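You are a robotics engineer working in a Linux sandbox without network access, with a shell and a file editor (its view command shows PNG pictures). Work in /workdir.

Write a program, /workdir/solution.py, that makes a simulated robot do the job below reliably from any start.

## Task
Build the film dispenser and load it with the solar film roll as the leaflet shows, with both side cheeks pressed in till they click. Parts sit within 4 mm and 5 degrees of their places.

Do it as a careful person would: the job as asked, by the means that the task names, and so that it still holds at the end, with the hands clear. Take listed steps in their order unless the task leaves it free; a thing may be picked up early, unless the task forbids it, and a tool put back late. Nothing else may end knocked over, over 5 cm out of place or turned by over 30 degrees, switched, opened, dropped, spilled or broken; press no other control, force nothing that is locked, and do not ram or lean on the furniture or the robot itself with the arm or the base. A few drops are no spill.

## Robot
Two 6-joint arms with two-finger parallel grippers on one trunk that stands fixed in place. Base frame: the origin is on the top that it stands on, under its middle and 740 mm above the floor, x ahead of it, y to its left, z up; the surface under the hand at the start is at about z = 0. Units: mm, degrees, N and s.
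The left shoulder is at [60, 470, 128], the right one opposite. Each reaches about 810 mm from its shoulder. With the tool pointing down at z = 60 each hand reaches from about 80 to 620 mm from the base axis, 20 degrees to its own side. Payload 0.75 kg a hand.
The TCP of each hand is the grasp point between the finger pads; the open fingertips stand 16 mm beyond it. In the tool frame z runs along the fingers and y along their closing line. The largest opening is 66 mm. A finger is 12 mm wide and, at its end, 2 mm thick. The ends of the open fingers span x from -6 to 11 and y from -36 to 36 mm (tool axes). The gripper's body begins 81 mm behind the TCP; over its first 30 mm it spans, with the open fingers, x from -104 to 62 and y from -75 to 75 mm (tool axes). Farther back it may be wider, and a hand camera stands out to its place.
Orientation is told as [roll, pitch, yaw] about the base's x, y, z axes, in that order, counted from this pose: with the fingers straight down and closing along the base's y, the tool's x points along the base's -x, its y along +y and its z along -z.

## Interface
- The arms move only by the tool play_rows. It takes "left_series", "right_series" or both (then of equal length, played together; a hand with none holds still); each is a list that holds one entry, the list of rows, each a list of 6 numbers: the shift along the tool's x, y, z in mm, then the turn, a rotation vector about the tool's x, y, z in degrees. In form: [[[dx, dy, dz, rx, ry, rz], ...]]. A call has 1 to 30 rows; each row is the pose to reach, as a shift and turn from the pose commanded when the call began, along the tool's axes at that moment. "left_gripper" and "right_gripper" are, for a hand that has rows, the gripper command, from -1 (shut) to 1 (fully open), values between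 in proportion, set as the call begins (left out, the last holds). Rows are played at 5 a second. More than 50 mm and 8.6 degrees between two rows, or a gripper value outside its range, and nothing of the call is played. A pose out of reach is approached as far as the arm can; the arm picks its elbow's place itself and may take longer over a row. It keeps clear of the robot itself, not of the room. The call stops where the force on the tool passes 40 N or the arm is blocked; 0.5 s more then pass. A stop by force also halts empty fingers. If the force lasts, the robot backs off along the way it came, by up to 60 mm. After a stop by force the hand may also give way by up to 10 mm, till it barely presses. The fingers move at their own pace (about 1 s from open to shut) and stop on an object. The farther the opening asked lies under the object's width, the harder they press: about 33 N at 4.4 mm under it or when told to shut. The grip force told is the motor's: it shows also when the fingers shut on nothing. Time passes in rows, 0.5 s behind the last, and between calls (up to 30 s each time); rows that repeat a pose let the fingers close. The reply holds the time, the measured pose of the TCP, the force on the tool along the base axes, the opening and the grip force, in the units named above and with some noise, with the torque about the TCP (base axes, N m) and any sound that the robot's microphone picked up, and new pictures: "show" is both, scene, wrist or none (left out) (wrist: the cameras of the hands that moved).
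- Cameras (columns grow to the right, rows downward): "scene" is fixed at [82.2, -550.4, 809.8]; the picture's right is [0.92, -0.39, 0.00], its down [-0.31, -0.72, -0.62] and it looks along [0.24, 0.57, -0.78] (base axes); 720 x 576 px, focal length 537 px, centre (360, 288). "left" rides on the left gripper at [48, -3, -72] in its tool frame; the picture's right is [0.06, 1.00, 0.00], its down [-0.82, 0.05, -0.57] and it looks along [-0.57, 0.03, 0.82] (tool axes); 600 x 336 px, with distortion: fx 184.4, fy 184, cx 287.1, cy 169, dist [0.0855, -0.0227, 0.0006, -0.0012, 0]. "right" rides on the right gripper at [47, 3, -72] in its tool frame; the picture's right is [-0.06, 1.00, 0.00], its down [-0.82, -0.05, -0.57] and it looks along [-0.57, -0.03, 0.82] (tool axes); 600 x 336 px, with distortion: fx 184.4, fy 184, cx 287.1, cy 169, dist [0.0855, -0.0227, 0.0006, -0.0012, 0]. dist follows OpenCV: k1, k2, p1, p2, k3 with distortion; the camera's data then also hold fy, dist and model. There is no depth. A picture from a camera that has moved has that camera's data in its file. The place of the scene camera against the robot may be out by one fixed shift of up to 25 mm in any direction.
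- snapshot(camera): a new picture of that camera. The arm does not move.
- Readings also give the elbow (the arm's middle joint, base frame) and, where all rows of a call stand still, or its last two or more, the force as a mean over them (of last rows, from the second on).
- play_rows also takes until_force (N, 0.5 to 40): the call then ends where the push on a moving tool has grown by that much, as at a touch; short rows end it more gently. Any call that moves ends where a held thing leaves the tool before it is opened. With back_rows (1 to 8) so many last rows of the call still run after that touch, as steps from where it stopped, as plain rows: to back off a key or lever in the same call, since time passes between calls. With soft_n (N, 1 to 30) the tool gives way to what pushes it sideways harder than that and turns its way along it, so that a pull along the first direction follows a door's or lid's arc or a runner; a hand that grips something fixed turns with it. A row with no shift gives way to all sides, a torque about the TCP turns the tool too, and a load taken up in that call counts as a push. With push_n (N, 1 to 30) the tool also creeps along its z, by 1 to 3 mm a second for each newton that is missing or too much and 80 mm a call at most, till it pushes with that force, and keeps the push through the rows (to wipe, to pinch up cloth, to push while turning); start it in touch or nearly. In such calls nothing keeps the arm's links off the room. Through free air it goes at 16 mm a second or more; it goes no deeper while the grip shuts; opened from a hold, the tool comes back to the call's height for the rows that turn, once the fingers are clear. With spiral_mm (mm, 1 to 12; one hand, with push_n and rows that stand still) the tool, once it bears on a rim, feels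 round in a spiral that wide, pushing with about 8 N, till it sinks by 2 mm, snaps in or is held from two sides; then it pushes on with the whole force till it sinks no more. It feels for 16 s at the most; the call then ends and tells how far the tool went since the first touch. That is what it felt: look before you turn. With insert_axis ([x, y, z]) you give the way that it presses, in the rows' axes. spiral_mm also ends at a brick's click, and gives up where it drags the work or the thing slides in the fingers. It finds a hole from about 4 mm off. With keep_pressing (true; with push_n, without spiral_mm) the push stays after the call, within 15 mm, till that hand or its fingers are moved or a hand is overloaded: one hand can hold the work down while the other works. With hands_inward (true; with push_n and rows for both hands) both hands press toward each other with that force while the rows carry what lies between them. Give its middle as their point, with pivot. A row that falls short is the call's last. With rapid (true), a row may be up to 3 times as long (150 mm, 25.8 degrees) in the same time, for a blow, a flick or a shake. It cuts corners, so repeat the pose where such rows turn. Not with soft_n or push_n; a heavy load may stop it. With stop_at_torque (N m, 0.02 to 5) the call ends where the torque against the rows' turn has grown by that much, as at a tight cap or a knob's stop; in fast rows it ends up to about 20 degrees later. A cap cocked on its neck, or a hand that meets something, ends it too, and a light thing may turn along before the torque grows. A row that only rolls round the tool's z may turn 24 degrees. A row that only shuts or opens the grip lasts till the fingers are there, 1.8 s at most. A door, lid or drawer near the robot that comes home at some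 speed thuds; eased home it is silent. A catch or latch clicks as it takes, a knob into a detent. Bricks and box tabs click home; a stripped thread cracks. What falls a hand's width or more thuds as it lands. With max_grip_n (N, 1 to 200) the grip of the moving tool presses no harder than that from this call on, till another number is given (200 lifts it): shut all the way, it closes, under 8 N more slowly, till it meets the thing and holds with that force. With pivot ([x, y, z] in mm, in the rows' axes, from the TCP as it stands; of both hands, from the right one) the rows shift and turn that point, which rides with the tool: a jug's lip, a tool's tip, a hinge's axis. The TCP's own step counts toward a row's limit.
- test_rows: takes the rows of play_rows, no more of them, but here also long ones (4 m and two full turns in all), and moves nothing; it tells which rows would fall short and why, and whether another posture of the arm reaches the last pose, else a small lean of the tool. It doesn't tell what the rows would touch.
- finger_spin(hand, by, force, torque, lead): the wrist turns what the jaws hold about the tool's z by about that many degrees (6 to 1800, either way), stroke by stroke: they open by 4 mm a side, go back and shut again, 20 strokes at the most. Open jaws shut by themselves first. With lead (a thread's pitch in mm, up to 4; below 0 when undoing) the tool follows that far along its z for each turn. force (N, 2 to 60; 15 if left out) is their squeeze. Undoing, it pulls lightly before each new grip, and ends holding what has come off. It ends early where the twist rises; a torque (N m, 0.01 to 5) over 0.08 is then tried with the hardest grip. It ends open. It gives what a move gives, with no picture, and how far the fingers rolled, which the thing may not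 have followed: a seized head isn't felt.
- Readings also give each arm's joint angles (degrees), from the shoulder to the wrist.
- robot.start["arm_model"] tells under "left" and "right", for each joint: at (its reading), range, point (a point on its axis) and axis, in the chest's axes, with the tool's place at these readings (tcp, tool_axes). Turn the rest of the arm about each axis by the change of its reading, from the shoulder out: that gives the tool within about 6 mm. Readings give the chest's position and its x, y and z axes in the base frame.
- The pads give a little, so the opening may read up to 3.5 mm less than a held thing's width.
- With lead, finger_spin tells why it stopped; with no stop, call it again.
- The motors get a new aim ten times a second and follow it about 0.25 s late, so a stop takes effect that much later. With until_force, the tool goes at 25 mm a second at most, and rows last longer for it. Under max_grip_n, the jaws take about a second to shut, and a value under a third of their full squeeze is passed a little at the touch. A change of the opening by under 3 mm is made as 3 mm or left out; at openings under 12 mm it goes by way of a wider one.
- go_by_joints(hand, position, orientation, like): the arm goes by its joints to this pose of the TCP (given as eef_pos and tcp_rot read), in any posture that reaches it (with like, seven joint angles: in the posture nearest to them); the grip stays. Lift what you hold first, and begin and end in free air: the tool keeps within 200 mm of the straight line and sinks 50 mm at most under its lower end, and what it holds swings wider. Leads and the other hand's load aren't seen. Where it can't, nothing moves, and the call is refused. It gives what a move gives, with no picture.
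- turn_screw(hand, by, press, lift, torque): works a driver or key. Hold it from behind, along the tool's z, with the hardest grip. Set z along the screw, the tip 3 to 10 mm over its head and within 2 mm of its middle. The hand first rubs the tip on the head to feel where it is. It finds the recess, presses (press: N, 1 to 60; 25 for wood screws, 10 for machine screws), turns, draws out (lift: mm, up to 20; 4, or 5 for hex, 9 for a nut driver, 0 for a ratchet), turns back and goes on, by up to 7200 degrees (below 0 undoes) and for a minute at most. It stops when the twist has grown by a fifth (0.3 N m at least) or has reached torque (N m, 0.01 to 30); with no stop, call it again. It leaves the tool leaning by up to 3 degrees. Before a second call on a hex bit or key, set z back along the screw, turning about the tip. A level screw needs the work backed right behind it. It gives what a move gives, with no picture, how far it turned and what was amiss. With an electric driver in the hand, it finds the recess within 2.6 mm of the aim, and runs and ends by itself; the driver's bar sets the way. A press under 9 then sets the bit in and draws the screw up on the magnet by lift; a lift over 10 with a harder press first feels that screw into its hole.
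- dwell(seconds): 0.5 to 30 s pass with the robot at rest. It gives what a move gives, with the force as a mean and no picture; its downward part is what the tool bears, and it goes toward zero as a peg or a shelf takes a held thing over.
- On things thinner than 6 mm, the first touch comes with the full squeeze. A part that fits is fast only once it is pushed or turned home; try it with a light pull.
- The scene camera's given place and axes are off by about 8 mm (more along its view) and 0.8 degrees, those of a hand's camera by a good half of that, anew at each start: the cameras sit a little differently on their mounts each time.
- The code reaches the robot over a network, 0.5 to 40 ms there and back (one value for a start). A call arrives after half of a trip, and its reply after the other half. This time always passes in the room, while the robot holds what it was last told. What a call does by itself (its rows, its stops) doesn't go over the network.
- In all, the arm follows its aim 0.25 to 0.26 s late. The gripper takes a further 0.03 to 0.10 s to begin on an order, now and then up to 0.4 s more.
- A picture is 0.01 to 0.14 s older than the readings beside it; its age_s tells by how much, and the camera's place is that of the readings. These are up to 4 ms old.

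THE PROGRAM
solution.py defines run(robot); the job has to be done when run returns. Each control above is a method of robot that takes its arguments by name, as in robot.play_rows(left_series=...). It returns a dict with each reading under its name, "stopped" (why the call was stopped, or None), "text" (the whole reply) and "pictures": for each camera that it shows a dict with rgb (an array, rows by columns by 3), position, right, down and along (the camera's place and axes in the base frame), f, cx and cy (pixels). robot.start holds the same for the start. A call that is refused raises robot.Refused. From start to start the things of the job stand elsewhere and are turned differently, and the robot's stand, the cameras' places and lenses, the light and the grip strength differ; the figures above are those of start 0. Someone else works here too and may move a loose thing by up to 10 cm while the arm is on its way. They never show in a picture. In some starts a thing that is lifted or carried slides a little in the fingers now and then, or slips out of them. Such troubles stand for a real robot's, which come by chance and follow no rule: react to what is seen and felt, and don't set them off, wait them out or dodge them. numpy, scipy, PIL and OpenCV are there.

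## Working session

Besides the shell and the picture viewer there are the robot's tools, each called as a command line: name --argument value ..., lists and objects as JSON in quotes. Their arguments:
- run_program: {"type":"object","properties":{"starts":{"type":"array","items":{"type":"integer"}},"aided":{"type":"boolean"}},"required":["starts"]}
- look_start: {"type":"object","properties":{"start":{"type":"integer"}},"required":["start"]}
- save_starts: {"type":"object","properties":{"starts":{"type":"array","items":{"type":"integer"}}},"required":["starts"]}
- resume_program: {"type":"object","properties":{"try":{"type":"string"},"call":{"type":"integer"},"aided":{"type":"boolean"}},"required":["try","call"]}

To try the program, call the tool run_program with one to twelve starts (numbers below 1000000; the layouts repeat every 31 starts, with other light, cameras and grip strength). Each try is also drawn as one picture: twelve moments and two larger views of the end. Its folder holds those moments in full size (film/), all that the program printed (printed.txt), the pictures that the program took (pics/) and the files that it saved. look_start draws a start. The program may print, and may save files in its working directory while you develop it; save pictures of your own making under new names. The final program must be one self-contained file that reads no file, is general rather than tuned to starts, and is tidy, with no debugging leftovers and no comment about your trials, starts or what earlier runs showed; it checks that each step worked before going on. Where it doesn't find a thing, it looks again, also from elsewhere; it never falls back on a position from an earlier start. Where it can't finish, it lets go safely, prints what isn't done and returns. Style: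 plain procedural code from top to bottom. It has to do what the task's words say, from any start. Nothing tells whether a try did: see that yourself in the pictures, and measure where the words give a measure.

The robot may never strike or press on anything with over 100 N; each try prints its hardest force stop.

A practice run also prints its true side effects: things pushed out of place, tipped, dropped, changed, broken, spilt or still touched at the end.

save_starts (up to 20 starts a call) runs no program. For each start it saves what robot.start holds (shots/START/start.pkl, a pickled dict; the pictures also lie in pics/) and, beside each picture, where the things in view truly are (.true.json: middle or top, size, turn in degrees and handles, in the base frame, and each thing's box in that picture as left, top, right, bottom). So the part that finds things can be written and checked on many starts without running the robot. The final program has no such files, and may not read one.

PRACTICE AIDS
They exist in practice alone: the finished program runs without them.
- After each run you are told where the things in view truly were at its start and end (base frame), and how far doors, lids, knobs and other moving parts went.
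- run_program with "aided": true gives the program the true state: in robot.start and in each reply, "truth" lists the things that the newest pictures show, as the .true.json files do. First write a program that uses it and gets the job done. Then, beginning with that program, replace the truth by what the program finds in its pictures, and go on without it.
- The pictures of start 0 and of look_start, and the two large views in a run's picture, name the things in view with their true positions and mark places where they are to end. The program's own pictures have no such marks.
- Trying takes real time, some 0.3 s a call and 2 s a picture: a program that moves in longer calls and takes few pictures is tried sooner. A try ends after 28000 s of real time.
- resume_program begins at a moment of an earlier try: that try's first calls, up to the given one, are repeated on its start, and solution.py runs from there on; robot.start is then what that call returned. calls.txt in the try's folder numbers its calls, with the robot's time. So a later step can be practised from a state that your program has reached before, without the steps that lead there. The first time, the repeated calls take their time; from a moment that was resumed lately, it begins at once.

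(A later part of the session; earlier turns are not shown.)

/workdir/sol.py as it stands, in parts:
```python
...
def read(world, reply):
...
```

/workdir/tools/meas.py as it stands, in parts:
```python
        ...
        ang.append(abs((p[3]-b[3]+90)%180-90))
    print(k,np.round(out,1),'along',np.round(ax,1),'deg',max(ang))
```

run_program --starts '[241,242,243,244,245,246,247,248,249,250,251,252]'

```text
start 241: the program ran to its end; ended at 933 s after 394 calls; force stops 0; side effects: none; picture: runs/047_start241/film.png
truly, at the start (base frame, mm): dispenser base middle [402.0, -114.0, 12.0], turned 108.0 degrees; carrying roller middle [308.0, 250.0, 20.0], turned -90.0 degrees; guide roller middle [363.0, 250.0, 20.0], turned -90.0 degrees; brake roller middle [126.0, 146.0, 11.0], turned 110.0 degrees; carrying roller middle [473.0, 250.0, 20.0], turned -90.0 degrees; solar film roll middle [115.0, -302.0, 27.0], turned -19.0 degrees; side cheek middle [455.0, -325.0, 69.0], turned -90.0 degrees; side cheek middle [455.0, -395.0, 69.0], turned -90.0 degrees; dispenser leaflet middle [661.0, -137.0, 133.0], turned -91.0 degrees
truly, at the end (base frame, mm): dispenser base middle [402.0, -114.0, 12.0], turned 108.0 degrees; carrying roller middle [378.0, -121.0, 43.0], turned -72.0 degrees; guide roller middle [457.0, -97.0, 43.0], turned -72.0 degrees; brake roller middle [400.0, -116.0, 111.0], turned 108.0 degrees; carrying roller middle [421.0, -108.0, 43.0], turned -72.0 degrees; solar film roll middle [400.0, -115.0, 74.0], turned -72.0 degrees; side cheek middle [360.0, 7.0, 69.0], turned -72.0 degrees; side cheek middle [439.0, -237.0, 69.0], turned -72.0 degrees; roller wax tub middle [700.0, 480.0, 45.0], turned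 -72.0 degrees
The dispenser is built and loaded.

start 242: the program ran to its end; ended at 962 s after 393 calls; force stops 0; side effects: none; picture: runs/047_start242/film.png
truly, at the start (base frame, mm): dispenser base middle [318.0, -20.0, 12.0], turned -90.0 degrees; carrying roller middle [155.0, 284.0, 16.0], turned -13.0 degrees; guide roller middle [148.0, 79.0, 11.0], turned -71.0 degrees; brake roller middle [368.0, 300.0, 20.0], turned -90.0 degrees; carrying roller middle [462.0, 219.0, 11.0], turned 82.0 degrees; solar film roll middle [152.0, -192.0, 27.0], turned -179.0 degrees; side cheek middle [405.0, -275.0, 69.0], turned -90.0 degrees; side cheek middle [405.0, -345.0, 69.0], turned -90.0 degrees; dispenser leaflet middle [618.0, -22.0, 133.0], turned -87.0 degrees
truly, at the end (base frame, mm): dispenser base middle [318.0, -20.0, 12.0], turned -90.0 degrees; carrying roller middle [297.0, -19.0, 43.0], turned 90.0 degrees; guide roller middle [261.0, -20.0, 43.0], turned -90.0 degrees; brake roller middle [321.0, -22.0, 111.0], turned 90.0 degrees; carrying roller middle [343.0, -21.0, 43.0], turned -90.0 degrees; solar film roll middle [320.0, -20.0, 73.0], turned -90.0 degrees; side cheek middle [320.0, -148.0, 69.0], turned 90.0 degrees; side cheek middle [320.0, 108.0, 69.0], turned -90.0 degrees; roller wax tub middle [650.0, 530.0, 45.0], turned -72.0 degrees; core plug box middle [660.0, -540.0, 26.0], turned -99.0 degrees
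The dispenser is built and loaded.

start 243: the program ran to its end; ended at 1052 s after 456 calls; force stops 0; side effects: none; picture: runs/047_start243/film.png
truly, at the start (base frame, mm): dispenser base middle [326.0, -50.0, 12.0], turned 4.0 degrees; carrying roller middle [61.0, 205.0, 11.0], turned 48.0 degrees; guide roller middle [313.0, 300.0, 20.0], turned -90.0 degrees; brake roller middle [368.0, 300.0, 20.0], turned -90.0 degrees; carrying roller middle [493.0, 352.0, 11.0], turned 105.0 degrees; solar film roll middle [432.0, -439.0, 27.0], turned 7.0 degrees; side cheek middle [405.0, -275.0, 69.0], turned -90.0 degrees; side cheek middle [405.0, -345.0, 69.0], turned -90.0 degrees; dispenser leaflet middle [613.0, -25.0, 133.0], turned -90.0 degrees
truly, at the end (base frame, mm): dispenser base middle [326.0, -50.0, 12.0], turned 4.0 degrees; carrying roller middle [329.0, -70.0, 43.0], turned 4.0 degrees; guide roller middle [330.0, -108.0, 43.0], turned -176.0 degrees; brake roller middle [327.0, -49.0, 111.0], turned -176.0 degrees; carrying roller middle [324.0, -25.0, 43.0], turned -176.0 degrees; solar film roll middle [326.0, -48.0, 73.0], turned 4.0 degrees; side cheek middle [198.0, -57.0, 69.0], turned -176.0 degrees; side cheek middle [454.0, -39.0, 69.0], turned -176.0 degrees; roller wax tub middle [650.0, 530.0, 45.0], turned -72.0 degrees; core plug box middle [660.0, -540.0, 26.0], turned -99.0 degrees
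While fitting the carrying roller: the carrying roller is not where it was.
The dispenser is built and loaded.

start 244: the program ran to its end; ended at 980 s after 418 calls; force stops 0; side effects: none; picture: runs/047_start244/film.png
truly, at the start (base frame, mm): dispenser base middle [327.0, -70.0, 12.0], turned 34.0 degrees; carrying roller middle [158.0, 247.0, 11.0], turned 62.0 degrees; guide roller middle [363.0, 250.0, 20.0], turned -90.0 degrees; brake roller middle [418.0, 250.0, 20.0], turned -90.0 degrees; carrying roller middle [565.0, 283.0, 16.0], turned -131.0 degrees; solar film roll middle [295.0, -380.0, 36.0], turned -90.0 degrees; side cheek middle [455.0, -325.0, 69.0], turned -90.0 degrees; side cheek middle [455.0, -395.0, 69.0], turned -90.0 degrees; dispenser leaflet middle [656.0, -84.0, 133.0], turned -86.0 degrees
truly, at the end (base frame, mm): dispenser base middle [327.0, -70.0, 12.0], turned 34.0 degrees; carrying roller middle [339.0, -86.0, 43.0], turned 34.0 degrees; guide roller middle [359.0, -119.0, 43.0], turned 34.0 degrees; brake roller middle [327.0, -67.0, 111.0], turned 34.0 degrees; carrying roller middle [314.0, -49.0, 43.0], turned -146.0 degrees; solar film roll middle [325.0, -68.0, 74.0], turned -146.0 degrees; side cheek middle [219.0, -139.0, 69.0], turned -146.0 degrees; side cheek middle [432.0, 3.0, 69.0], turned -146.0 degrees; roller wax tub middle [700.0, 480.0, 45.0], turned -72.0 degrees
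The dispenser is built and loaded.

start 245: the program ran to its end; ended at 926 s after 385 calls; force stops 0; side effects: none; picture: runs/047_start245/film.png
truly, at the start (base frame, mm): dispenser base middle [351.0, -106.0, 12.0], turned -88.0 degrees; carrying roller middle [308.0, 250.0, 20.0], turned -90.0 degrees; guide roller middle [185.0, 287.0, 11.0], turned -105.0 degrees; brake roller middle [418.0, 250.0, 20.0], turned -90.0 degrees; carrying roller middle [532.0, 282.0, 16.0], turned -63.0 degrees; solar film roll middle [153.0, -265.0, 27.0], turned 35.0 degrees; side cheek middle [455.0, -325.0, 69.0], turned -90.0 degrees; side cheek middle [455.0, -395.0, 69.0], turned -90.0 degrees; dispenser leaflet middle [667.0, -87.0, 133.0], turned -91.0 degrees
truly, at the end (base frame, mm): dispenser base middle [351.0, -106.0, 12.0], turned -88.0 degrees; carrying roller middle [376.0, -106.0, 43.0], turned 92.0 degrees; guide roller middle [293.0, -107.0, 43.0], turned 92.0 degrees; brake roller middle [353.0, -104.0, 111.0], turned -88.0 degrees; carrying roller middle [331.0, -108.0, 43.0], turned -88.0 degrees; solar film roll middle [353.0, -105.0, 74.0], turned 92.0 degrees; side cheek middle [348.0, 22.0, 69.0], turned -88.0 degrees; side cheek middle [358.0, -233.0, 69.0], turned 92.0 degrees; roller wax tub middle [700.0, 480.0, 45.0], turned -72.0 degrees
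The dispenser is built and loaded.

start 246: the program ran to its end; ended at 1103 s after 438 calls; force stops 0; side effects: none; picture: runs/047_start246/film.png
truly, at the start (base frame, mm): dispenser base middle [322.0, -70.0, 12.0], turned -87.0 degrees; carrying roller middle [180.0, 265.0, 11.0], turned 87.0 degrees; guide roller middle [492.0, -60.0, 11.0], turned -95.0 degrees; brake roller middle [418.0, 250.0, 20.0], turned -90.0 degrees; carrying roller middle [473.0, 250.0, 20.0], turned -90.0 degrees; solar film roll middle [295.0, -380.0, 36.0], turned -90.0 degrees; side cheek middle [455.0, -325.0, 69.0], turned -90.0 degrees; side cheek middle [455.0, -395.0, 69.0], turned -90.0 degrees; dispenser leaflet middle [663.0, -48.0, 133.0], turned -89.0 degrees
truly, at the end (base frame, mm): dispenser base middle [322.0, -70.0, 12.0], turned -87.0 degrees; carrying roller middle [302.0, -72.0, 43.0], turned 93.0 degrees; guide roller middle [265.0, -75.0, 43.0], turned -87.0 degrees; brake roller middle [324.0, -70.0, 111.0], turned 93.0 degrees; carrying roller middle [347.0, -70.0, 43.0], turned 93.0 degrees; solar film roll middle [325.0, -70.0, 73.0], turned -87.0 degrees; side cheek middle [318.0, 58.0, 69.0], turned -87.0 degrees; side cheek middle [332.0, -198.0, 69.0], turned 93.0 degrees; roller wax tub middle [700.0, 480.0, 45.0], turned -72.0 degrees
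While fitting the carrying roller: the carrying roller is not where it was.
The dispenser is built and loaded.

start 247: the program ran to its end; ended at 1055 s after 434 calls; force stops 0; side effects: none; picture: runs/047_start247/film.png
truly, at the start (base frame, mm): dispenser base middle [443.0, -27.0, 12.0], turned 90.0 degrees; carrying roller middle [265.0, 377.0, 11.0], turned 85.0 degrees; guide roller middle [363.0, 350.0, 20.0], turned -90.0 degrees; brake roller middle [418.0, 350.0, 20.0], turned -90.0 degrees; carrying roller middle [508.0, 277.0, 11.0], turned 88.0 degrees; solar film roll middle [221.0, -280.0, 34.0], turned 18.0 degrees; side cheek middle [455.0, -225.0, 69.0], turned -90.0 degrees; side cheek middle [455.0, -295.0, 69.0], turned -90.0 degrees; dispenser leaflet middle [663.0, 21.0, 133.0], turned -86.0 degrees
truly, at the end (base frame, mm): dispenser base middle [443.0, -27.0, 12.0], turned 90.0 degrees; carrying roller middle [463.0, -27.0, 43.0], turned -90.0 degrees; guide roller middle [501.0, -27.0, 43.0], turned -90.0 degrees; brake roller middle [440.0, -25.0, 111.0], turned 90.0 degrees; carrying roller middle [418.0, -25.0, 43.0], turned -90.0 degrees; solar film roll middle [440.0, -27.0, 73.0], turned 90.0 degrees; side cheek middle [439.0, -155.0, 69.0], turned -90.0 degrees; side cheek middle [441.0, 101.0, 69.0], turned -90.0 degrees; roller wax tub middle [700.0, 580.0, 45.0], turned -72.0 degrees
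While fitting the carrying roller: something is in the way of the left hand.
The dispenser is built and loaded.

start 248: the program ran to its end; ended at 931 s after 384 calls; force stops 0; side effects: none; picture: runs/047_start248/film.png
truly, at the start (base frame, mm): dispenser base middle [275.0, -67.0, 12.0], turned 173.0 degrees; carrying roller middle [218.0, 287.0, 11.0], turned -92.0 degrees; guide roller middle [313.0, 300.0, 20.0], turned -90.0 degrees; brake roller middle [368.0, 300.0, 20.0], turned -90.0 degrees; carrying roller middle [423.0, 300.0, 20.0], turned -90.0 degrees; solar film roll middle [178.0, -311.0, 34.0], turned 160.0 degrees; side cheek middle [405.0, -275.0, 69.0], turned -90.0 degrees; side cheek middle [405.0, -345.0, 69.0], turned -90.0 degrees; dispenser leaflet middle [597.0, -6.0, 133.0], turned -85.0 degrees
truly, at the end (base frame, mm): dispenser base middle [275.0, -67.0, 12.0], turned 173.0 degrees; carrying roller middle [276.0, -48.0, 43.0], turned 173.0 degrees; guide roller middle [282.0, -10.0, 43.0], turned -7.0 degrees; brake roller middle [275.0, -70.0, 112.0], turned 173.0 degrees; carrying roller middle [272.0, -91.0, 43.0], turned 173.0 degrees; solar film roll middle [274.0, -69.0, 74.0], turned 173.0 degrees; side cheek middle [147.0, -54.0, 69.0], turned -7.0 degrees; side cheek middle [401.0, -85.0, 69.0], turned -7.0 degrees; roller wax tub middle [650.0, 530.0, 45.0], turned -72.0 degrees; core plug box middle [660.0, -540.0, 26.0], turned -99.0 degrees
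The dispenser is built and loaded.

start 249: the program ran to its end; ended at 983 s after 416 calls; force stops 0; side effects: none; picture: runs/047_start249/film.png
truly, at the start (base frame, mm): dispenser base middle [369.0, -68.0, 12.0], turned -86.0 degrees; carrying roller middle [151.0, 168.0, 11.0], turned -116.0 degrees; guide roller middle [363.0, 250.0, 20.0], turned -90.0 degrees; brake roller middle [418.0, 250.0, 20.0], turned -90.0 degrees; carrying roller middle [581.0, 291.0, 11.0], turned -104.0 degrees; solar film roll middle [295.0, -380.0, 36.0], turned -90.0 degrees; side cheek middle [455.0, -325.0, 69.0], turned -90.0 degrees; side cheek middle [455.0, -395.0, 69.0], turned -90.0 degrees; dispenser leaflet middle [667.0, -77.0, 133.0], turned -88.0 degrees
truly, at the end (base frame, mm): dispenser base middle [369.0, -68.0, 12.0], turned -86.0 degrees; carrying roller middle [394.0, -65.0, 43.0], turned -86.0 degrees; guide roller middle [312.0, -70.0, 43.0], turned 93.0 degrees; brake roller middle [371.0, -68.0, 111.0], turned -86.0 degrees; carrying roller middle [349.0, -70.0, 43.0], turned -86.0 degrees; solar film roll middle [372.0, -68.0, 73.0], turned -86.0 degrees; side cheek middle [380.0, -196.0, 69.0], turned 94.0 degrees; side cheek middle [364.0, 60.0, 69.0], turned -86.0 degrees; roller wax tub middle [700.0, 480.0, 45.0], turned -72.0 degrees
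The dispenser is built and loaded.

start 250: the program ran to its end; ended at 1062 s after 458 calls; force stops 0; side effects: none; picture: runs/047_start250/film.png
truly, at the start (base frame, mm): dispenser base middle [334.0, -66.0, 12.0], turned 20.0 degrees; carrying roller middle [146.0, 220.0, 11.0], turned -58.0 degrees; guide roller middle [363.0, 250.0, 20.0], turned -90.0 degrees; brake roller middle [418.0, 250.0, 20.0], turned -90.0 degrees; carrying roller middle [473.0, 250.0, 20.0], turned -90.0 degrees; solar film roll middle [295.0, -380.0, 36.0], turned -90.0 degrees; side cheek middle [455.0, -325.0, 69.0], turned -90.0 degrees; side cheek middle [455.0, -395.0, 69.0], turned -90.0 degrees; dispenser leaflet middle [654.0, -83.0, 133.0], turned -88.0 degrees
truly, at the end (base frame, mm): dispenser base middle [334.0, -66.0, 12.0], turned 20.0 degrees; carrying roller middle [326.0, -42.0, 43.0], turned 20.0 degrees; guide roller middle [353.0, -120.0, 43.0], turned 20.0 degrees; brake roller middle [333.0, -64.0, 111.0], turned -160.0 degrees; carrying roller middle [341.0, -84.0, 43.0], turned -160.0 degrees; solar film roll middle [335.0, -63.0, 73.0], turned -160.0 degrees; side cheek middle [213.0, -107.0, 69.0], turned -160.0 degrees; side cheek middle [454.0, -20.0, 69.0], turned -160.0 degrees; roller wax tub middle [700.0, 480.0, 45.0], turned -72.0 degrees
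While fitting the film roll: the film roll is not where it was.
The dispenser is built and loaded.

start 251: the program ran to its end; ended at 971 s after 379 calls; force stops 0; side effects: none; picture: runs/047_start251/film.png
truly, at the start (base frame, mm): dispenser base middle [210.0, 1.0, 12.0], turned 88.0 degrees; carrying roller middle [208.0, 350.0, 20.0], turned -90.0 degrees; guide roller middle [263.0, 350.0, 20.0], turned -90.0 degrees; brake roller middle [445.0, 310.0, 11.0], turned -91.0 degrees; carrying roller middle [373.0, 350.0, 20.0], turned -90.0 degrees; solar film roll middle [121.0, -264.0, 34.0], turned 7.0 degrees; side cheek middle [355.0, -225.0, 69.0], turned -90.0 degrees; side cheek middle [355.0, -295.0, 69.0], turned -90.0 degrees; dispenser leaflet middle [575.0, 15.0, 133.0], turned -91.0 degrees
truly, at the end (base frame, mm): dispenser base middle [210.0, 1.0, 12.0], turned 88.0 degrees; carrying roller middle [185.0, 2.0, 43.0], turned 88.0 degrees; guide roller middle [267.0, 0.0, 43.0], turned 88.0 degrees; brake roller middle [207.0, 2.0, 111.0], turned 88.0 degrees; carrying roller middle [229.0, 1.0, 43.0], turned 88.0 degrees; solar film roll middle [207.0, 0.0, 74.0], turned 88.0 degrees; side cheek middle [203.0, -127.0, 69.0], turned -92.0 degrees; side cheek middle [211.0, 129.0, 69.0], turned -92.0 degrees; core plug box middle [610.0, -490.0, 26.0], turned -99.0 degrees
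The dispenser is built and loaded.

start 252: the program ran to its end; ended at 987 s after 386 calls; force stops 0; side effects: none; picture: runs/047_start252/film.png
truly, at the start (base frame, mm): dispenser base middle [374.0, -94.0, 12.0], turned -96.0 degrees; carrying roller middle [154.0, 234.0, 11.0], turned 99.0 degrees; guide roller middle [363.0, 250.0, 20.0], turned -90.0 degrees; brake roller middle [418.0, 250.0, 20.0], turned -90.0 degrees; carrying roller middle [473.0, 250.0, 20.0], turned -90.0 degrees; solar film roll middle [512.0, -472.0, 27.0], turned -9.0 degrees; side cheek middle [455.0, -325.0, 69.0], turned -90.0 degrees; side cheek middle [455.0, -395.0, 69.0], turned -90.0 degrees; dispenser leaflet middle [635.0, 12.0, 133.0], turned -79.0 degrees
truly, at the end (base frame, mm): dispenser base middle [374.0, -94.0, 12.0], turned -96.0 degrees; carrying roller middle [354.0, -90.0, 43.0], turned 84.0 degrees; guide roller middle [317.0, -89.0, 43.0], turned 84.0 degrees; brake roller middle [377.0, -95.0, 111.0], turned -96.0 degrees; carrying roller middle [399.0, -96.0, 43.0], turned -96.0 degrees; solar film roll middle [376.0, -95.0, 73.0], turned 84.0 degrees; side cheek middle [390.0, 33.0, 69.0], turned -96.0 degrees; side cheek middle [364.0, -222.0, 69.0], turned 84.0 degrees; roller wax tub middle [700.0, 480.0, 45.0], turned -72.0 degrees
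While fitting the carrying roller: the carrying roller is not where it was.
The dispenser is built and loaded.
```

```bash
cd /workdir && python3 - <<'E'
s=open('tools/meas.py').read()
i,j=s.index('D = {'),s.index('car=[')
D='''D = {
241:[(402,-114,12,108),(378,-121,43,-72),(457,-97,43,-72),(400,-116,111,108),(421,-108,43,-72),(400,-115,74,-72),(360,7,69,-72),(439,-237,69,-72)],
242:[(318,-20,12,-90),(297,-19,43,90),(261,-20,43,-90),(321,-22,111,90),(343,-21,43,-90),(320,-20,73,-90),(320,-148,69,90),(320,108,69,-90)],
243:[(326,-50,12,4),(329,-70,43,4),(330,-108,43,-176),(327,-49,111,-176),(324,-25,43,-176),(326,-48,73,4),(198,-57,69,-176),(454,-39,69,-176)],
244:[(327,-70,12,34),(339,-86,43,34),(359,-119,43,34),(327,-67,111,34),(314,-49,43,-146),(325,-68,74,-146),(219,-139,69,-146),(432,3,69,-146)],
245:[(351,-106,12,-88),(376,-106,43,92),(293,-107,43,92),(353,-104,111,-88),(331,-108,43,-88),(353,-105,74,92),(348,22,69,-88),(358,-233,69,92)],
246:[(322,-70,12,-87),(302,-72,43,93),(265,-75,43,-87),(324,-70,111,93),(347,-70,43,93),(325,-70,73,-87),(318,58,69,-87),(332,-198,69,93)],
247:[(443,-27,12,90),(463,-27,43,-90),(501,-27,43,-90),(440,-25,111,90),(418,-25,43,-90),(440,-27,73,90),(439,-155,69,-90),(441,101,69,-90)],
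248:[(275,-67,12,173),(276,-48,43,173),(282,-10,43,-7),(275,-70,112,173),(272,-91,43,173),(274,-69,74,173),(147,-54,69,-7),(401,-85,69,-7)],
249:[(369,-68,12,-86),(394,-65,43,-86),(312,-70,43,93),(371,-68,111,-86),(349,-70,43,-86),(372,-68,73,-86),(380,-196,69,94),(364,60,69,-86)],
250:[(334,-66,12,20),(326,-42,43,20),(353,-120,43,20),(333,-64,111,-160),(341,-84,43,-160),(335,-63,73,-160),(213,-107,69,-160),(454,-20,69,-160)],
251:[(210,1,12,88),(185,2,43,88),(267,0,43,88),(207,2,111,88),(229,1,43,88),(207,0,74,88),(203,-127,69,-92),(211,129,69,-92)],
252:[(374,-94,12,-96),(354,-90,43,84),(317,-89,43,84),(377,-95,111,-96),(399,-96,43,-96),(376,-95,73,84),(390,33,69,-96),(364,-222,69,84)],
}
'''
open('tools/meas.py','w').write(s[:i]+D+s[j:].replace("'along',np.round(ax,1),",""))
E
python3 tools/meas.py
```

```text
241 [0.9 0.9 1.4 0.6 0.6 0.2 0.2] deg 0
242 [1.9 0.4 2.1 1.1 0.9 0.7 0.7] deg 0
243 [1.8 0.8 2.1 0.6 0.9 0.7 0.6] deg 0
244 [1.2 1.4 1.8 1.  0.6 0.6 0.9] deg 0
245 [1.  1.2 2.1 1.5 1.1 1.2 1.1] deg 0
246 [1.2 2.  0.9 1.4 0.8 0.3 0.7] deg 0
247 [0.6 0.6 2.1 2.  0.8 1.4 0.7] deg 0
248 [1.4 0.2 0.7 0.5 0.9 0.3 1. ] deg 0
249 [1.4 2.  0.9 0.9 0.8 0.6 1.4] deg 1
250 [1.  0.7 0.8 0.5 2.1 0.6 0.5] deg 0
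251 [0.5 1.1 1.2 0.8 1.2 0.2 0.9] deg 0
252 [2.1 1.  1.  0.8 1.2 0.3 0.8] deg 0
```

run_program --starts '[253,254,255,256,257,258,259,260,261]'

```text
start 253: the program ran to its end; ended at 967 s after 382 calls; force stops 0; side effects: none; picture: runs/048_start253/film.png
truly, at the start (base frame, mm): dispenser base middle [363.0, -103.0, 12.0], turned -84.0 degrees; carrying roller middle [184.0, 156.0, 11.0], turned 93.0 degrees; guide roller middle [363.0, 250.0, 20.0], turned -90.0 degrees; brake roller middle [418.0, 250.0, 20.0], turned -90.0 degrees; carrying roller middle [547.0, 282.0, 11.0], turned 101.0 degrees; solar film roll middle [126.0, -153.0, 27.0], turned 108.0 degrees; side cheek middle [455.0, -325.0, 69.0], turned -90.0 degrees; side cheek middle [455.0, -395.0, 69.0], turned -90.0 degrees; dispenser leaflet middle [664.0, -104.0, 133.0], turned -92.0 degrees
truly, at the end (base frame, mm): dispenser base middle [363.0, -103.0, 12.0], turned -84.0 degrees; carrying roller middle [388.0, -100.0, 43.0], turned 96.0 degrees; guide roller middle [306.0, -107.0, 43.0], turned 96.0 degrees; brake roller middle [365.0, -101.0, 111.0], turned -84.0 degrees; carrying roller middle [343.0, -106.0, 43.0], turned 96.0 degrees; solar film roll middle [366.0, -102.0, 74.0], turned -84.0 degrees; side cheek middle [351.0, 25.0, 69.0], turned -84.0 degrees; side cheek middle [380.0, -229.0, 69.0], turned 96.0 degrees; roller wax tub middle [700.0, 480.0, 45.0], turned -72.0 degrees
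The dispenser is built and loaded.

start 254: the program ran to its end; ended at 1069 s after 428 calls; force stops 0; side effects: none; picture: runs/048_start254/film.png
truly, at the start (base frame, mm): dispenser base middle [412.0, -75.0, 12.0], turned -86.0 degrees; carrying roller middle [193.0, 128.0, 11.0], turned -76.0 degrees; guide roller middle [363.0, 250.0, 20.0], turned -90.0 degrees; brake roller middle [418.0, 250.0, 20.0], turned -90.0 degrees; carrying roller middle [522.0, 305.0, 16.0], turned 71.0 degrees; solar film roll middle [197.0, -350.0, 33.0], turned 175.0 degrees; side cheek middle [455.0, -325.0, 69.0], turned -90.0 degrees; side cheek middle [455.0, -395.0, 69.0], turned -90.0 degrees; core plug box middle [710.0, -590.0, 26.0], turned -99.0 degrees
truly, at the end (base frame, mm): dispenser base middle [412.0, -75.0, 12.0], turned -86.0 degrees; carrying roller middle [437.0, -72.0, 43.0], turned -86.0 degrees; guide roller middle [355.0, -80.0, 43.0], turned 94.0 degrees; brake roller middle [413.0, -73.0, 111.0], turned -86.0 degrees; carrying roller middle [392.0, -78.0, 43.0], turned -86.0 degrees; solar film roll middle [414.0, -76.0, 73.0], turned 94.0 degrees; side cheek middle [422.0, -203.0, 69.0], turned 94.0 degrees; side cheek middle [406.0, 53.0, 69.0], turned -86.0 degrees; roller wax tub middle [700.0, 480.0, 45.0], turned -72.0 degrees
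While fitting the brake roller: something is in the way of the left hand.
The dispenser is built and loaded.

start 255: the program ran to its end; ended at 947 s after 387 calls; force stops 0; side effects: none; picture: runs/048_start255/film.png
truly, at the start (base frame, mm): dispenser base middle [297.0, -133.0, 12.0], turned 161.0 degrees; carrying roller middle [258.0, 200.0, 20.0], turned -90.0 degrees; guide roller middle [313.0, 200.0, 20.0], turned -90.0 degrees; brake roller middle [368.0, 200.0, 20.0], turned -90.0 degrees; carrying roller middle [423.0, 200.0, 20.0], turned -90.0 degrees; solar film roll middle [245.0, -430.0, 36.0], turned -90.0 degrees; side cheek middle [405.0, -375.0, 69.0], turned -90.0 degrees; side cheek middle [405.0, -445.0, 69.0], turned -90.0 degrees; dispenser leaflet middle [609.0, -128.0, 133.0], turned -94.0 degrees
truly, at the end (base frame, mm): dispenser base middle [297.0, -133.0, 12.0], turned 161.0 degrees; carrying roller middle [304.0, -114.0, 43.0], turned 161.0 degrees; guide roller middle [317.0, -79.0, 43.0], turned 161.0 degrees; brake roller middle [297.0, -136.0, 111.0], turned -19.0 degrees; carrying roller middle [287.0, -156.0, 43.0], turned 161.0 degrees; solar film roll middle [296.0, -135.0, 73.0], turned -19.0 degrees; side cheek middle [175.0, -93.0, 69.0], turned -20.0 degrees; side cheek middle [417.0, -178.0, 69.0], turned 161.0 degrees; roller wax tub middle [650.0, 430.0, 45.0], turned -72.0 degrees; core plug box middle [660.0, -640.0, 26.0], turned -99.0 degrees
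The dispenser is built and loaded.

start 256: the program ran to its end; ended at 968 s after 386 calls; force stops 0; side effects: none; picture: runs/048_start256/film.png
truly, at the start (base frame, mm): dispenser base middle [331.0, -13.0, 12.0], turned -93.0 degrees; carrying roller middle [113.0, 101.0, 11.0], turned -93.0 degrees; guide roller middle [313.0, 300.0, 20.0], turned -90.0 degrees; brake roller middle [500.0, 301.0, 17.0], turned 0.0 degrees; carrying roller middle [471.0, 116.0, 11.0], turned 85.0 degrees; solar film roll middle [40.0, -211.0, 27.0], turned -81.0 degrees; side cheek middle [405.0, -275.0, 69.0], turned -90.0 degrees; side cheek middle [405.0, -345.0, 69.0], turned -90.0 degrees; dispenser leaflet middle [621.0, 2.0, 133.0], turned -89.0 degrees
truly, at the end (base frame, mm): dispenser base middle [331.0, -13.0, 12.0], turned -93.0 degrees; carrying roller middle [356.0, -15.0, 43.0], turned -93.0 degrees; guide roller middle [274.0, -10.0, 43.0], turned 87.0 degrees; brake roller middle [334.0, -15.0, 111.0], turned -93.0 degrees; carrying roller middle [312.0, -10.0, 43.0], turned -93.0 degrees; solar film roll middle [334.0, -14.0, 74.0], turned -93.0 degrees; side cheek middle [327.0, -141.0, 69.0], turned 87.0 degrees; side cheek middle [341.0, 115.0, 69.0], turned -93.0 degrees; roller wax tub middle [650.0, 530.0, 45.0], turned -72.0 degrees; core plug box middle [660.0, -540.0, 26.0], turned -99.0 degrees
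The dispenser is built and loaded.

start 257: the program ran to its end; ended at 986 s after 401 calls; force stops 0; side effects: none; picture: runs/048_start257/film.png
truly, at the start (base frame, mm): dispenser base middle [305.0, -125.0, 12.0], turned 3.0 degrees; carrying roller middle [91.0, 190.0, 11.0], turned -93.0 degrees; guide roller middle [307.0, 3.0, 11.0], turned 179.0 degrees; brake roller middle [368.0, 200.0, 20.0], turned -90.0 degrees; carrying roller middle [551.0, 275.0, 11.0], turned 91.0 degrees; solar film roll middle [245.0, -430.0, 36.0], turned -90.0 degrees; side cheek middle [405.0, -375.0, 69.0], turned -90.0 degrees; side cheek middle [405.0, -445.0, 69.0], turned -90.0 degrees; dispenser leaflet middle [608.0, -101.0, 133.0], turned -86.0 degrees
truly, at the end (base frame, mm): dispenser base middle [305.0, -125.0, 12.0], turned 3.0 degrees; carrying roller middle [307.0, -145.0, 43.0], turned -177.0 degrees; guide roller middle [306.0, -182.0, 43.0], turned 3.0 degrees; brake roller middle [305.0, -123.0, 111.0], turned -177.0 degrees; carrying roller middle [304.0, -100.0, 43.0], turned -177.0 degrees; solar film roll middle [306.0, -122.0, 73.0], turned -177.0 degrees; side cheek middle [177.0, -128.0, 69.0], turned 3.0 degrees; side cheek middle [432.0, -116.0, 69.0], turned 3.0 degrees; roller wax tub middle [650.0, 430.0, 45.0], turned -72.0 degrees; core plug box middle [660.0, -640.0, 26.0], turned -99.0 degrees
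The dispenser is built and loaded.

start 258: the program ran to its end; ended at 972 s after 406 calls; force stops 0; side effects: none; picture: runs/048_start258/film.png
truly, at the start (base frame, mm): dispenser base middle [328.0, -116.0, 12.0], turned 172.0 degrees; carrying roller middle [104.0, 244.0, 11.0], turned -113.0 degrees; guide roller middle [363.0, 250.0, 20.0], turned -90.0 degrees; brake roller middle [418.0, 250.0, 20.0], turned -90.0 degrees; carrying roller middle [528.0, 223.0, 11.0], turned -89.0 degrees; solar film roll middle [199.0, -334.0, 33.0], turned 167.0 degrees; side cheek middle [455.0, -325.0, 69.0], turned -90.0 degrees; side cheek middle [455.0, -395.0, 69.0], turned -90.0 degrees; dispenser leaflet middle [664.0, 33.0, 133.0], turned -91.0 degrees
truly, at the end (base frame, mm): dispenser base middle [328.0, -116.0, 12.0], turned 172.0 degrees; carrying roller middle [333.0, -96.0, 43.0], turned -8.0 degrees; guide roller middle [338.0, -60.0, 43.0], turned 172.0 degrees; brake roller middle [328.0, -119.0, 111.0], turned -8.0 degrees; carrying roller middle [325.0, -141.0, 43.0], turned -8.0 degrees; solar film roll middle [329.0, -119.0, 73.0], turned 172.0 degrees; side cheek middle [454.0, -136.0, 69.0], turned -8.0 degrees; side cheek middle [201.0, -101.0, 69.0], turned -8.0 degrees; roller wax tub middle [700.0, 480.0, 45.0], turned -72.0 degrees
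The dispenser is built and loaded.

start 259: the program ran to its end; ended at 969 s after 388 calls; force stops 0; side effects: none; picture: runs/048_start259/film.png
truly, at the start (base frame, mm): dispenser base middle [234.0, -96.0, 12.0], turned 173.0 degrees; carrying roller middle [100.0, 174.0, 11.0], turned -84.0 degrees; guide roller middle [313.0, 200.0, 20.0], turned -90.0 degrees; brake roller middle [368.0, 200.0, 20.0], turned -90.0 degrees; carrying roller middle [423.0, 200.0, 20.0], turned -90.0 degrees; solar film roll middle [301.0, -284.0, 27.0], turned 8.0 degrees; side cheek middle [405.0, -375.0, 69.0], turned -90.0 degrees; side cheek middle [405.0, -445.0, 69.0], turned -90.0 degrees; dispenser leaflet middle [555.0, -55.0, 133.0], turned -91.0 degrees
truly, at the end (base frame, mm): dispenser base middle [234.0, -96.0, 12.0], turned 173.0 degrees; carrying roller middle [231.0, -120.0, 43.0], turned -7.0 degrees; guide roller middle [242.0, -39.0, 43.0], turned 173.0 degrees; brake roller middle [235.0, -99.0, 111.0], turned 173.0 degrees; carrying roller middle [236.0, -76.0, 43.0], turned -7.0 degrees; solar film roll middle [234.0, -98.0, 73.0], turned 173.0 degrees; side cheek middle [107.0, -83.0, 69.0], turned -7.0 degrees; side cheek middle [361.0, -114.0, 69.0], turned -7.0 degrees; roller wax tub middle [650.0, 430.0, 45.0], turned -72.0 degrees; core plug box middle [660.0, -640.0, 26.0], turned -99.0 degrees
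The dispenser is built and loaded.

start 260: the program ran to its end; ended at 1103 s after 439 calls; force stops 0; side effects: none; picture: runs/048_start260/film.png
truly, at the start (base frame, mm): dispenser base middle [260.0, -44.0, 12.0], turned -163.0 degrees; carrying roller middle [108.0, 220.0, 11.0], turned 150.0 degrees; guide roller middle [313.0, 300.0, 20.0], turned -90.0 degrees; brake roller middle [368.0, 300.0, 20.0], turned -90.0 degrees; carrying roller middle [552.0, 391.0, 11.0], turned -90.0 degrees; solar film roll middle [425.0, -446.0, 27.0], turned -6.0 degrees; side cheek middle [405.0, -275.0, 69.0], turned -90.0 degrees; side cheek middle [405.0, -345.0, 69.0], turned -90.0 degrees; dispenser leaflet middle [590.0, 17.0, 133.0], turned -84.0 degrees
truly, at the end (base frame, mm): dispenser base middle [260.0, -44.0, 12.0], turned -163.0 degrees; carrying roller middle [267.0, -68.0, 43.0], turned 17.0 degrees; guide roller middle [245.0, 10.0, 43.0], turned 17.0 degrees; brake roller middle [263.0, -47.0, 112.0], turned 17.0 degrees; carrying roller middle [253.0, -27.0, 43.0], turned -163.0 degrees; solar film roll middle [260.0, -47.0, 74.0], turned -163.0 degrees; side cheek middle [383.0, -9.0, 69.0], turned -163.0 degrees; side cheek middle [139.0, -85.0, 69.0], turned 18.0 degrees; roller wax tub middle [650.0, 530.0, 45.0], turned -72.0 degrees; core plug box middle [660.0, -540.0, 26.0], turned -99.0 degrees
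While fitting the carrying roller: the carrying roller is not where it was.
The dispenser is built and loaded.

start 261: the program ran to its end; ended at 1131 s after 416 calls; force stops 0; side effects: none; picture: runs/048_start261/film.png
truly, at the start (base frame, mm): dispenser base middle [246.0, -91.0, 12.0], turned -60.0 degrees; carrying roller middle [97.0, 263.0, 16.0], turned 144.0 degrees; guide roller middle [263.0, 250.0, 20.0], turned -90.0 degrees; brake roller middle [318.0, 250.0, 20.0], turned -90.0 degrees; carrying roller middle [373.0, 250.0, 20.0], turned -90.0 degrees; solar film roll middle [365.0, -512.0, 27.0], turned 177.0 degrees; side cheek middle [355.0, -325.0, 69.0], turned -90.0 degrees; side cheek middle [355.0, -395.0, 69.0], turned -90.0 degrees; dispenser leaflet middle [555.0, -67.0, 133.0], turned -87.0 degrees; roller wax tub middle [600.0, 480.0, 45.0], turned -72.0 degrees
truly, at the end (base frame, mm): dispenser base middle [246.0, -91.0, 12.0], turned -60.0 degrees; carrying roller middle [268.0, -78.0, 43.0], turned -60.0 degrees; guide roller middle [195.0, -118.0, 43.0], turned 120.0 degrees; brake roller middle [247.0, -89.0, 111.0], turned 120.0 degrees; carrying roller middle [228.0, -101.0, 43.0], turned 120.0 degrees; solar film roll middle [249.0, -91.0, 73.0], turned 120.0 degrees; side cheek middle [184.0, 21.0, 69.0], turned -60.0 degrees; side cheek middle [312.0, -200.0, 69.0], turned 120.0 degrees; roller wax tub middle [600.0, 480.0, 45.0], turned -72.0 degrees; core plug box middle [610.0, -590.0, 26.0], turned -99.0 degrees
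While fitting the carrying roller: the left hand was stopped: stopped in row 10 (left hand): the held thing left the tool; the commanded pose is now the measured one.
The dispenser is built and loaded.
```

```bash
cd /workdir && python3 - <<'E'
s=open('tools/meas.py').read()
i,j=s.index('D = {'),s.index('car=[')
D='''D = {
253:[(363,-103,12,-84),(388,-100,43,96),(306,-107,43,96),(365,-101,111,-84),(343,-106,43,96),(366,-102,74,-84),(351,25,69,-84),(380,-229,69,96)],
254:[(412,-75,12,-86),(437,-72,43,-86),(355,-80,43,94),(413,-73,111,-86),(392,-78,43,-86),(414,-76,73,94),(422,-203,69,94),(406,53,69,-86)],
255:[(297,-133,12,161),(304,-114,43,161),(317,-79,43,161),(297,-136,111,-19),(287,-156,43,161),(296,-135,73,-19),(175,-93,69,-20),(417,-178,69,161)],
256:[(331,-13,12,-93),(356,-15,43,-93),(274,-10,43,87),(334,-15,111,-93),(312,-10,43,-93),(334,-14,74,-93),(327,-141,69,87),(341,115,69,-93)],
257:[(305,-125,12,3),(307,-145,43,-177),(306,-182,43,3),(305,-123,111,-177),(304,-100,43,-177),(306,-122,73,-177),(177,-128,69,3),(432,-116,69,3)],
258:[(328,-116,12,172),(333,-96,43,-8),(338,-60,43,172),(328,-119,111,-8),(325,-141,43,-8),(329,-119,73,172),(454,-136,69,-8),(201,-101,69,-8)],
259:[(234,-96,12,173),(231,-120,43,-7),(242,-39,43,173),(235,-99,111,173),(236,-76,43,-7),(234,-98,73,173),(107,-83,69,-7),(361,-114,69,-7)],
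260:[(260,-44,12,-163),(267,-68,43,17),(245,10,43,17),(263,-47,112,17),(253,-27,43,-163),(260,-47,74,-163),(383,-9,69,-163),(139,-85,69,18)],
261:[(246,-91,12,-60),(268,-78,43,-60),(195,-118,43,120),(247,-89,111,120),(228,-101,43,120),(249,-91,73,120),(184,21,69,-60),(312,-200,69,120)],
}
'''
open('tools/meas.py','w').write(s[:i]+D+s[j:])
E
python3 tools/meas.py
```

```text
253 [0.7 2.  1.9 1.2 0.9 1.2 1.7] deg 0
254 [1.4 1.  2.5 1.8 1.5 1.6 0.4] deg 0
255 [1.  1.4 1.2 2.  0.9 0.7 0.9] deg 1
256 [0.9 0.4 2.  2.  1.  0.3 0.7] deg 0
257 [1.2 2.  0.9 0.6 1.4 1.1 1. ] deg 0
258 [2.4 2.2 0.8 0.8 1.6 0.8 0.5] deg 0
259 [0.5 1.  1.5 0.9 1.  0.7 0.2] deg 0
260 [0.6 2.  2.3 2.1 1.  0.5 1.4] deg 1
261 [1.  2.1 1.6 1.3 1.7 0.4 0.9] deg 0
```

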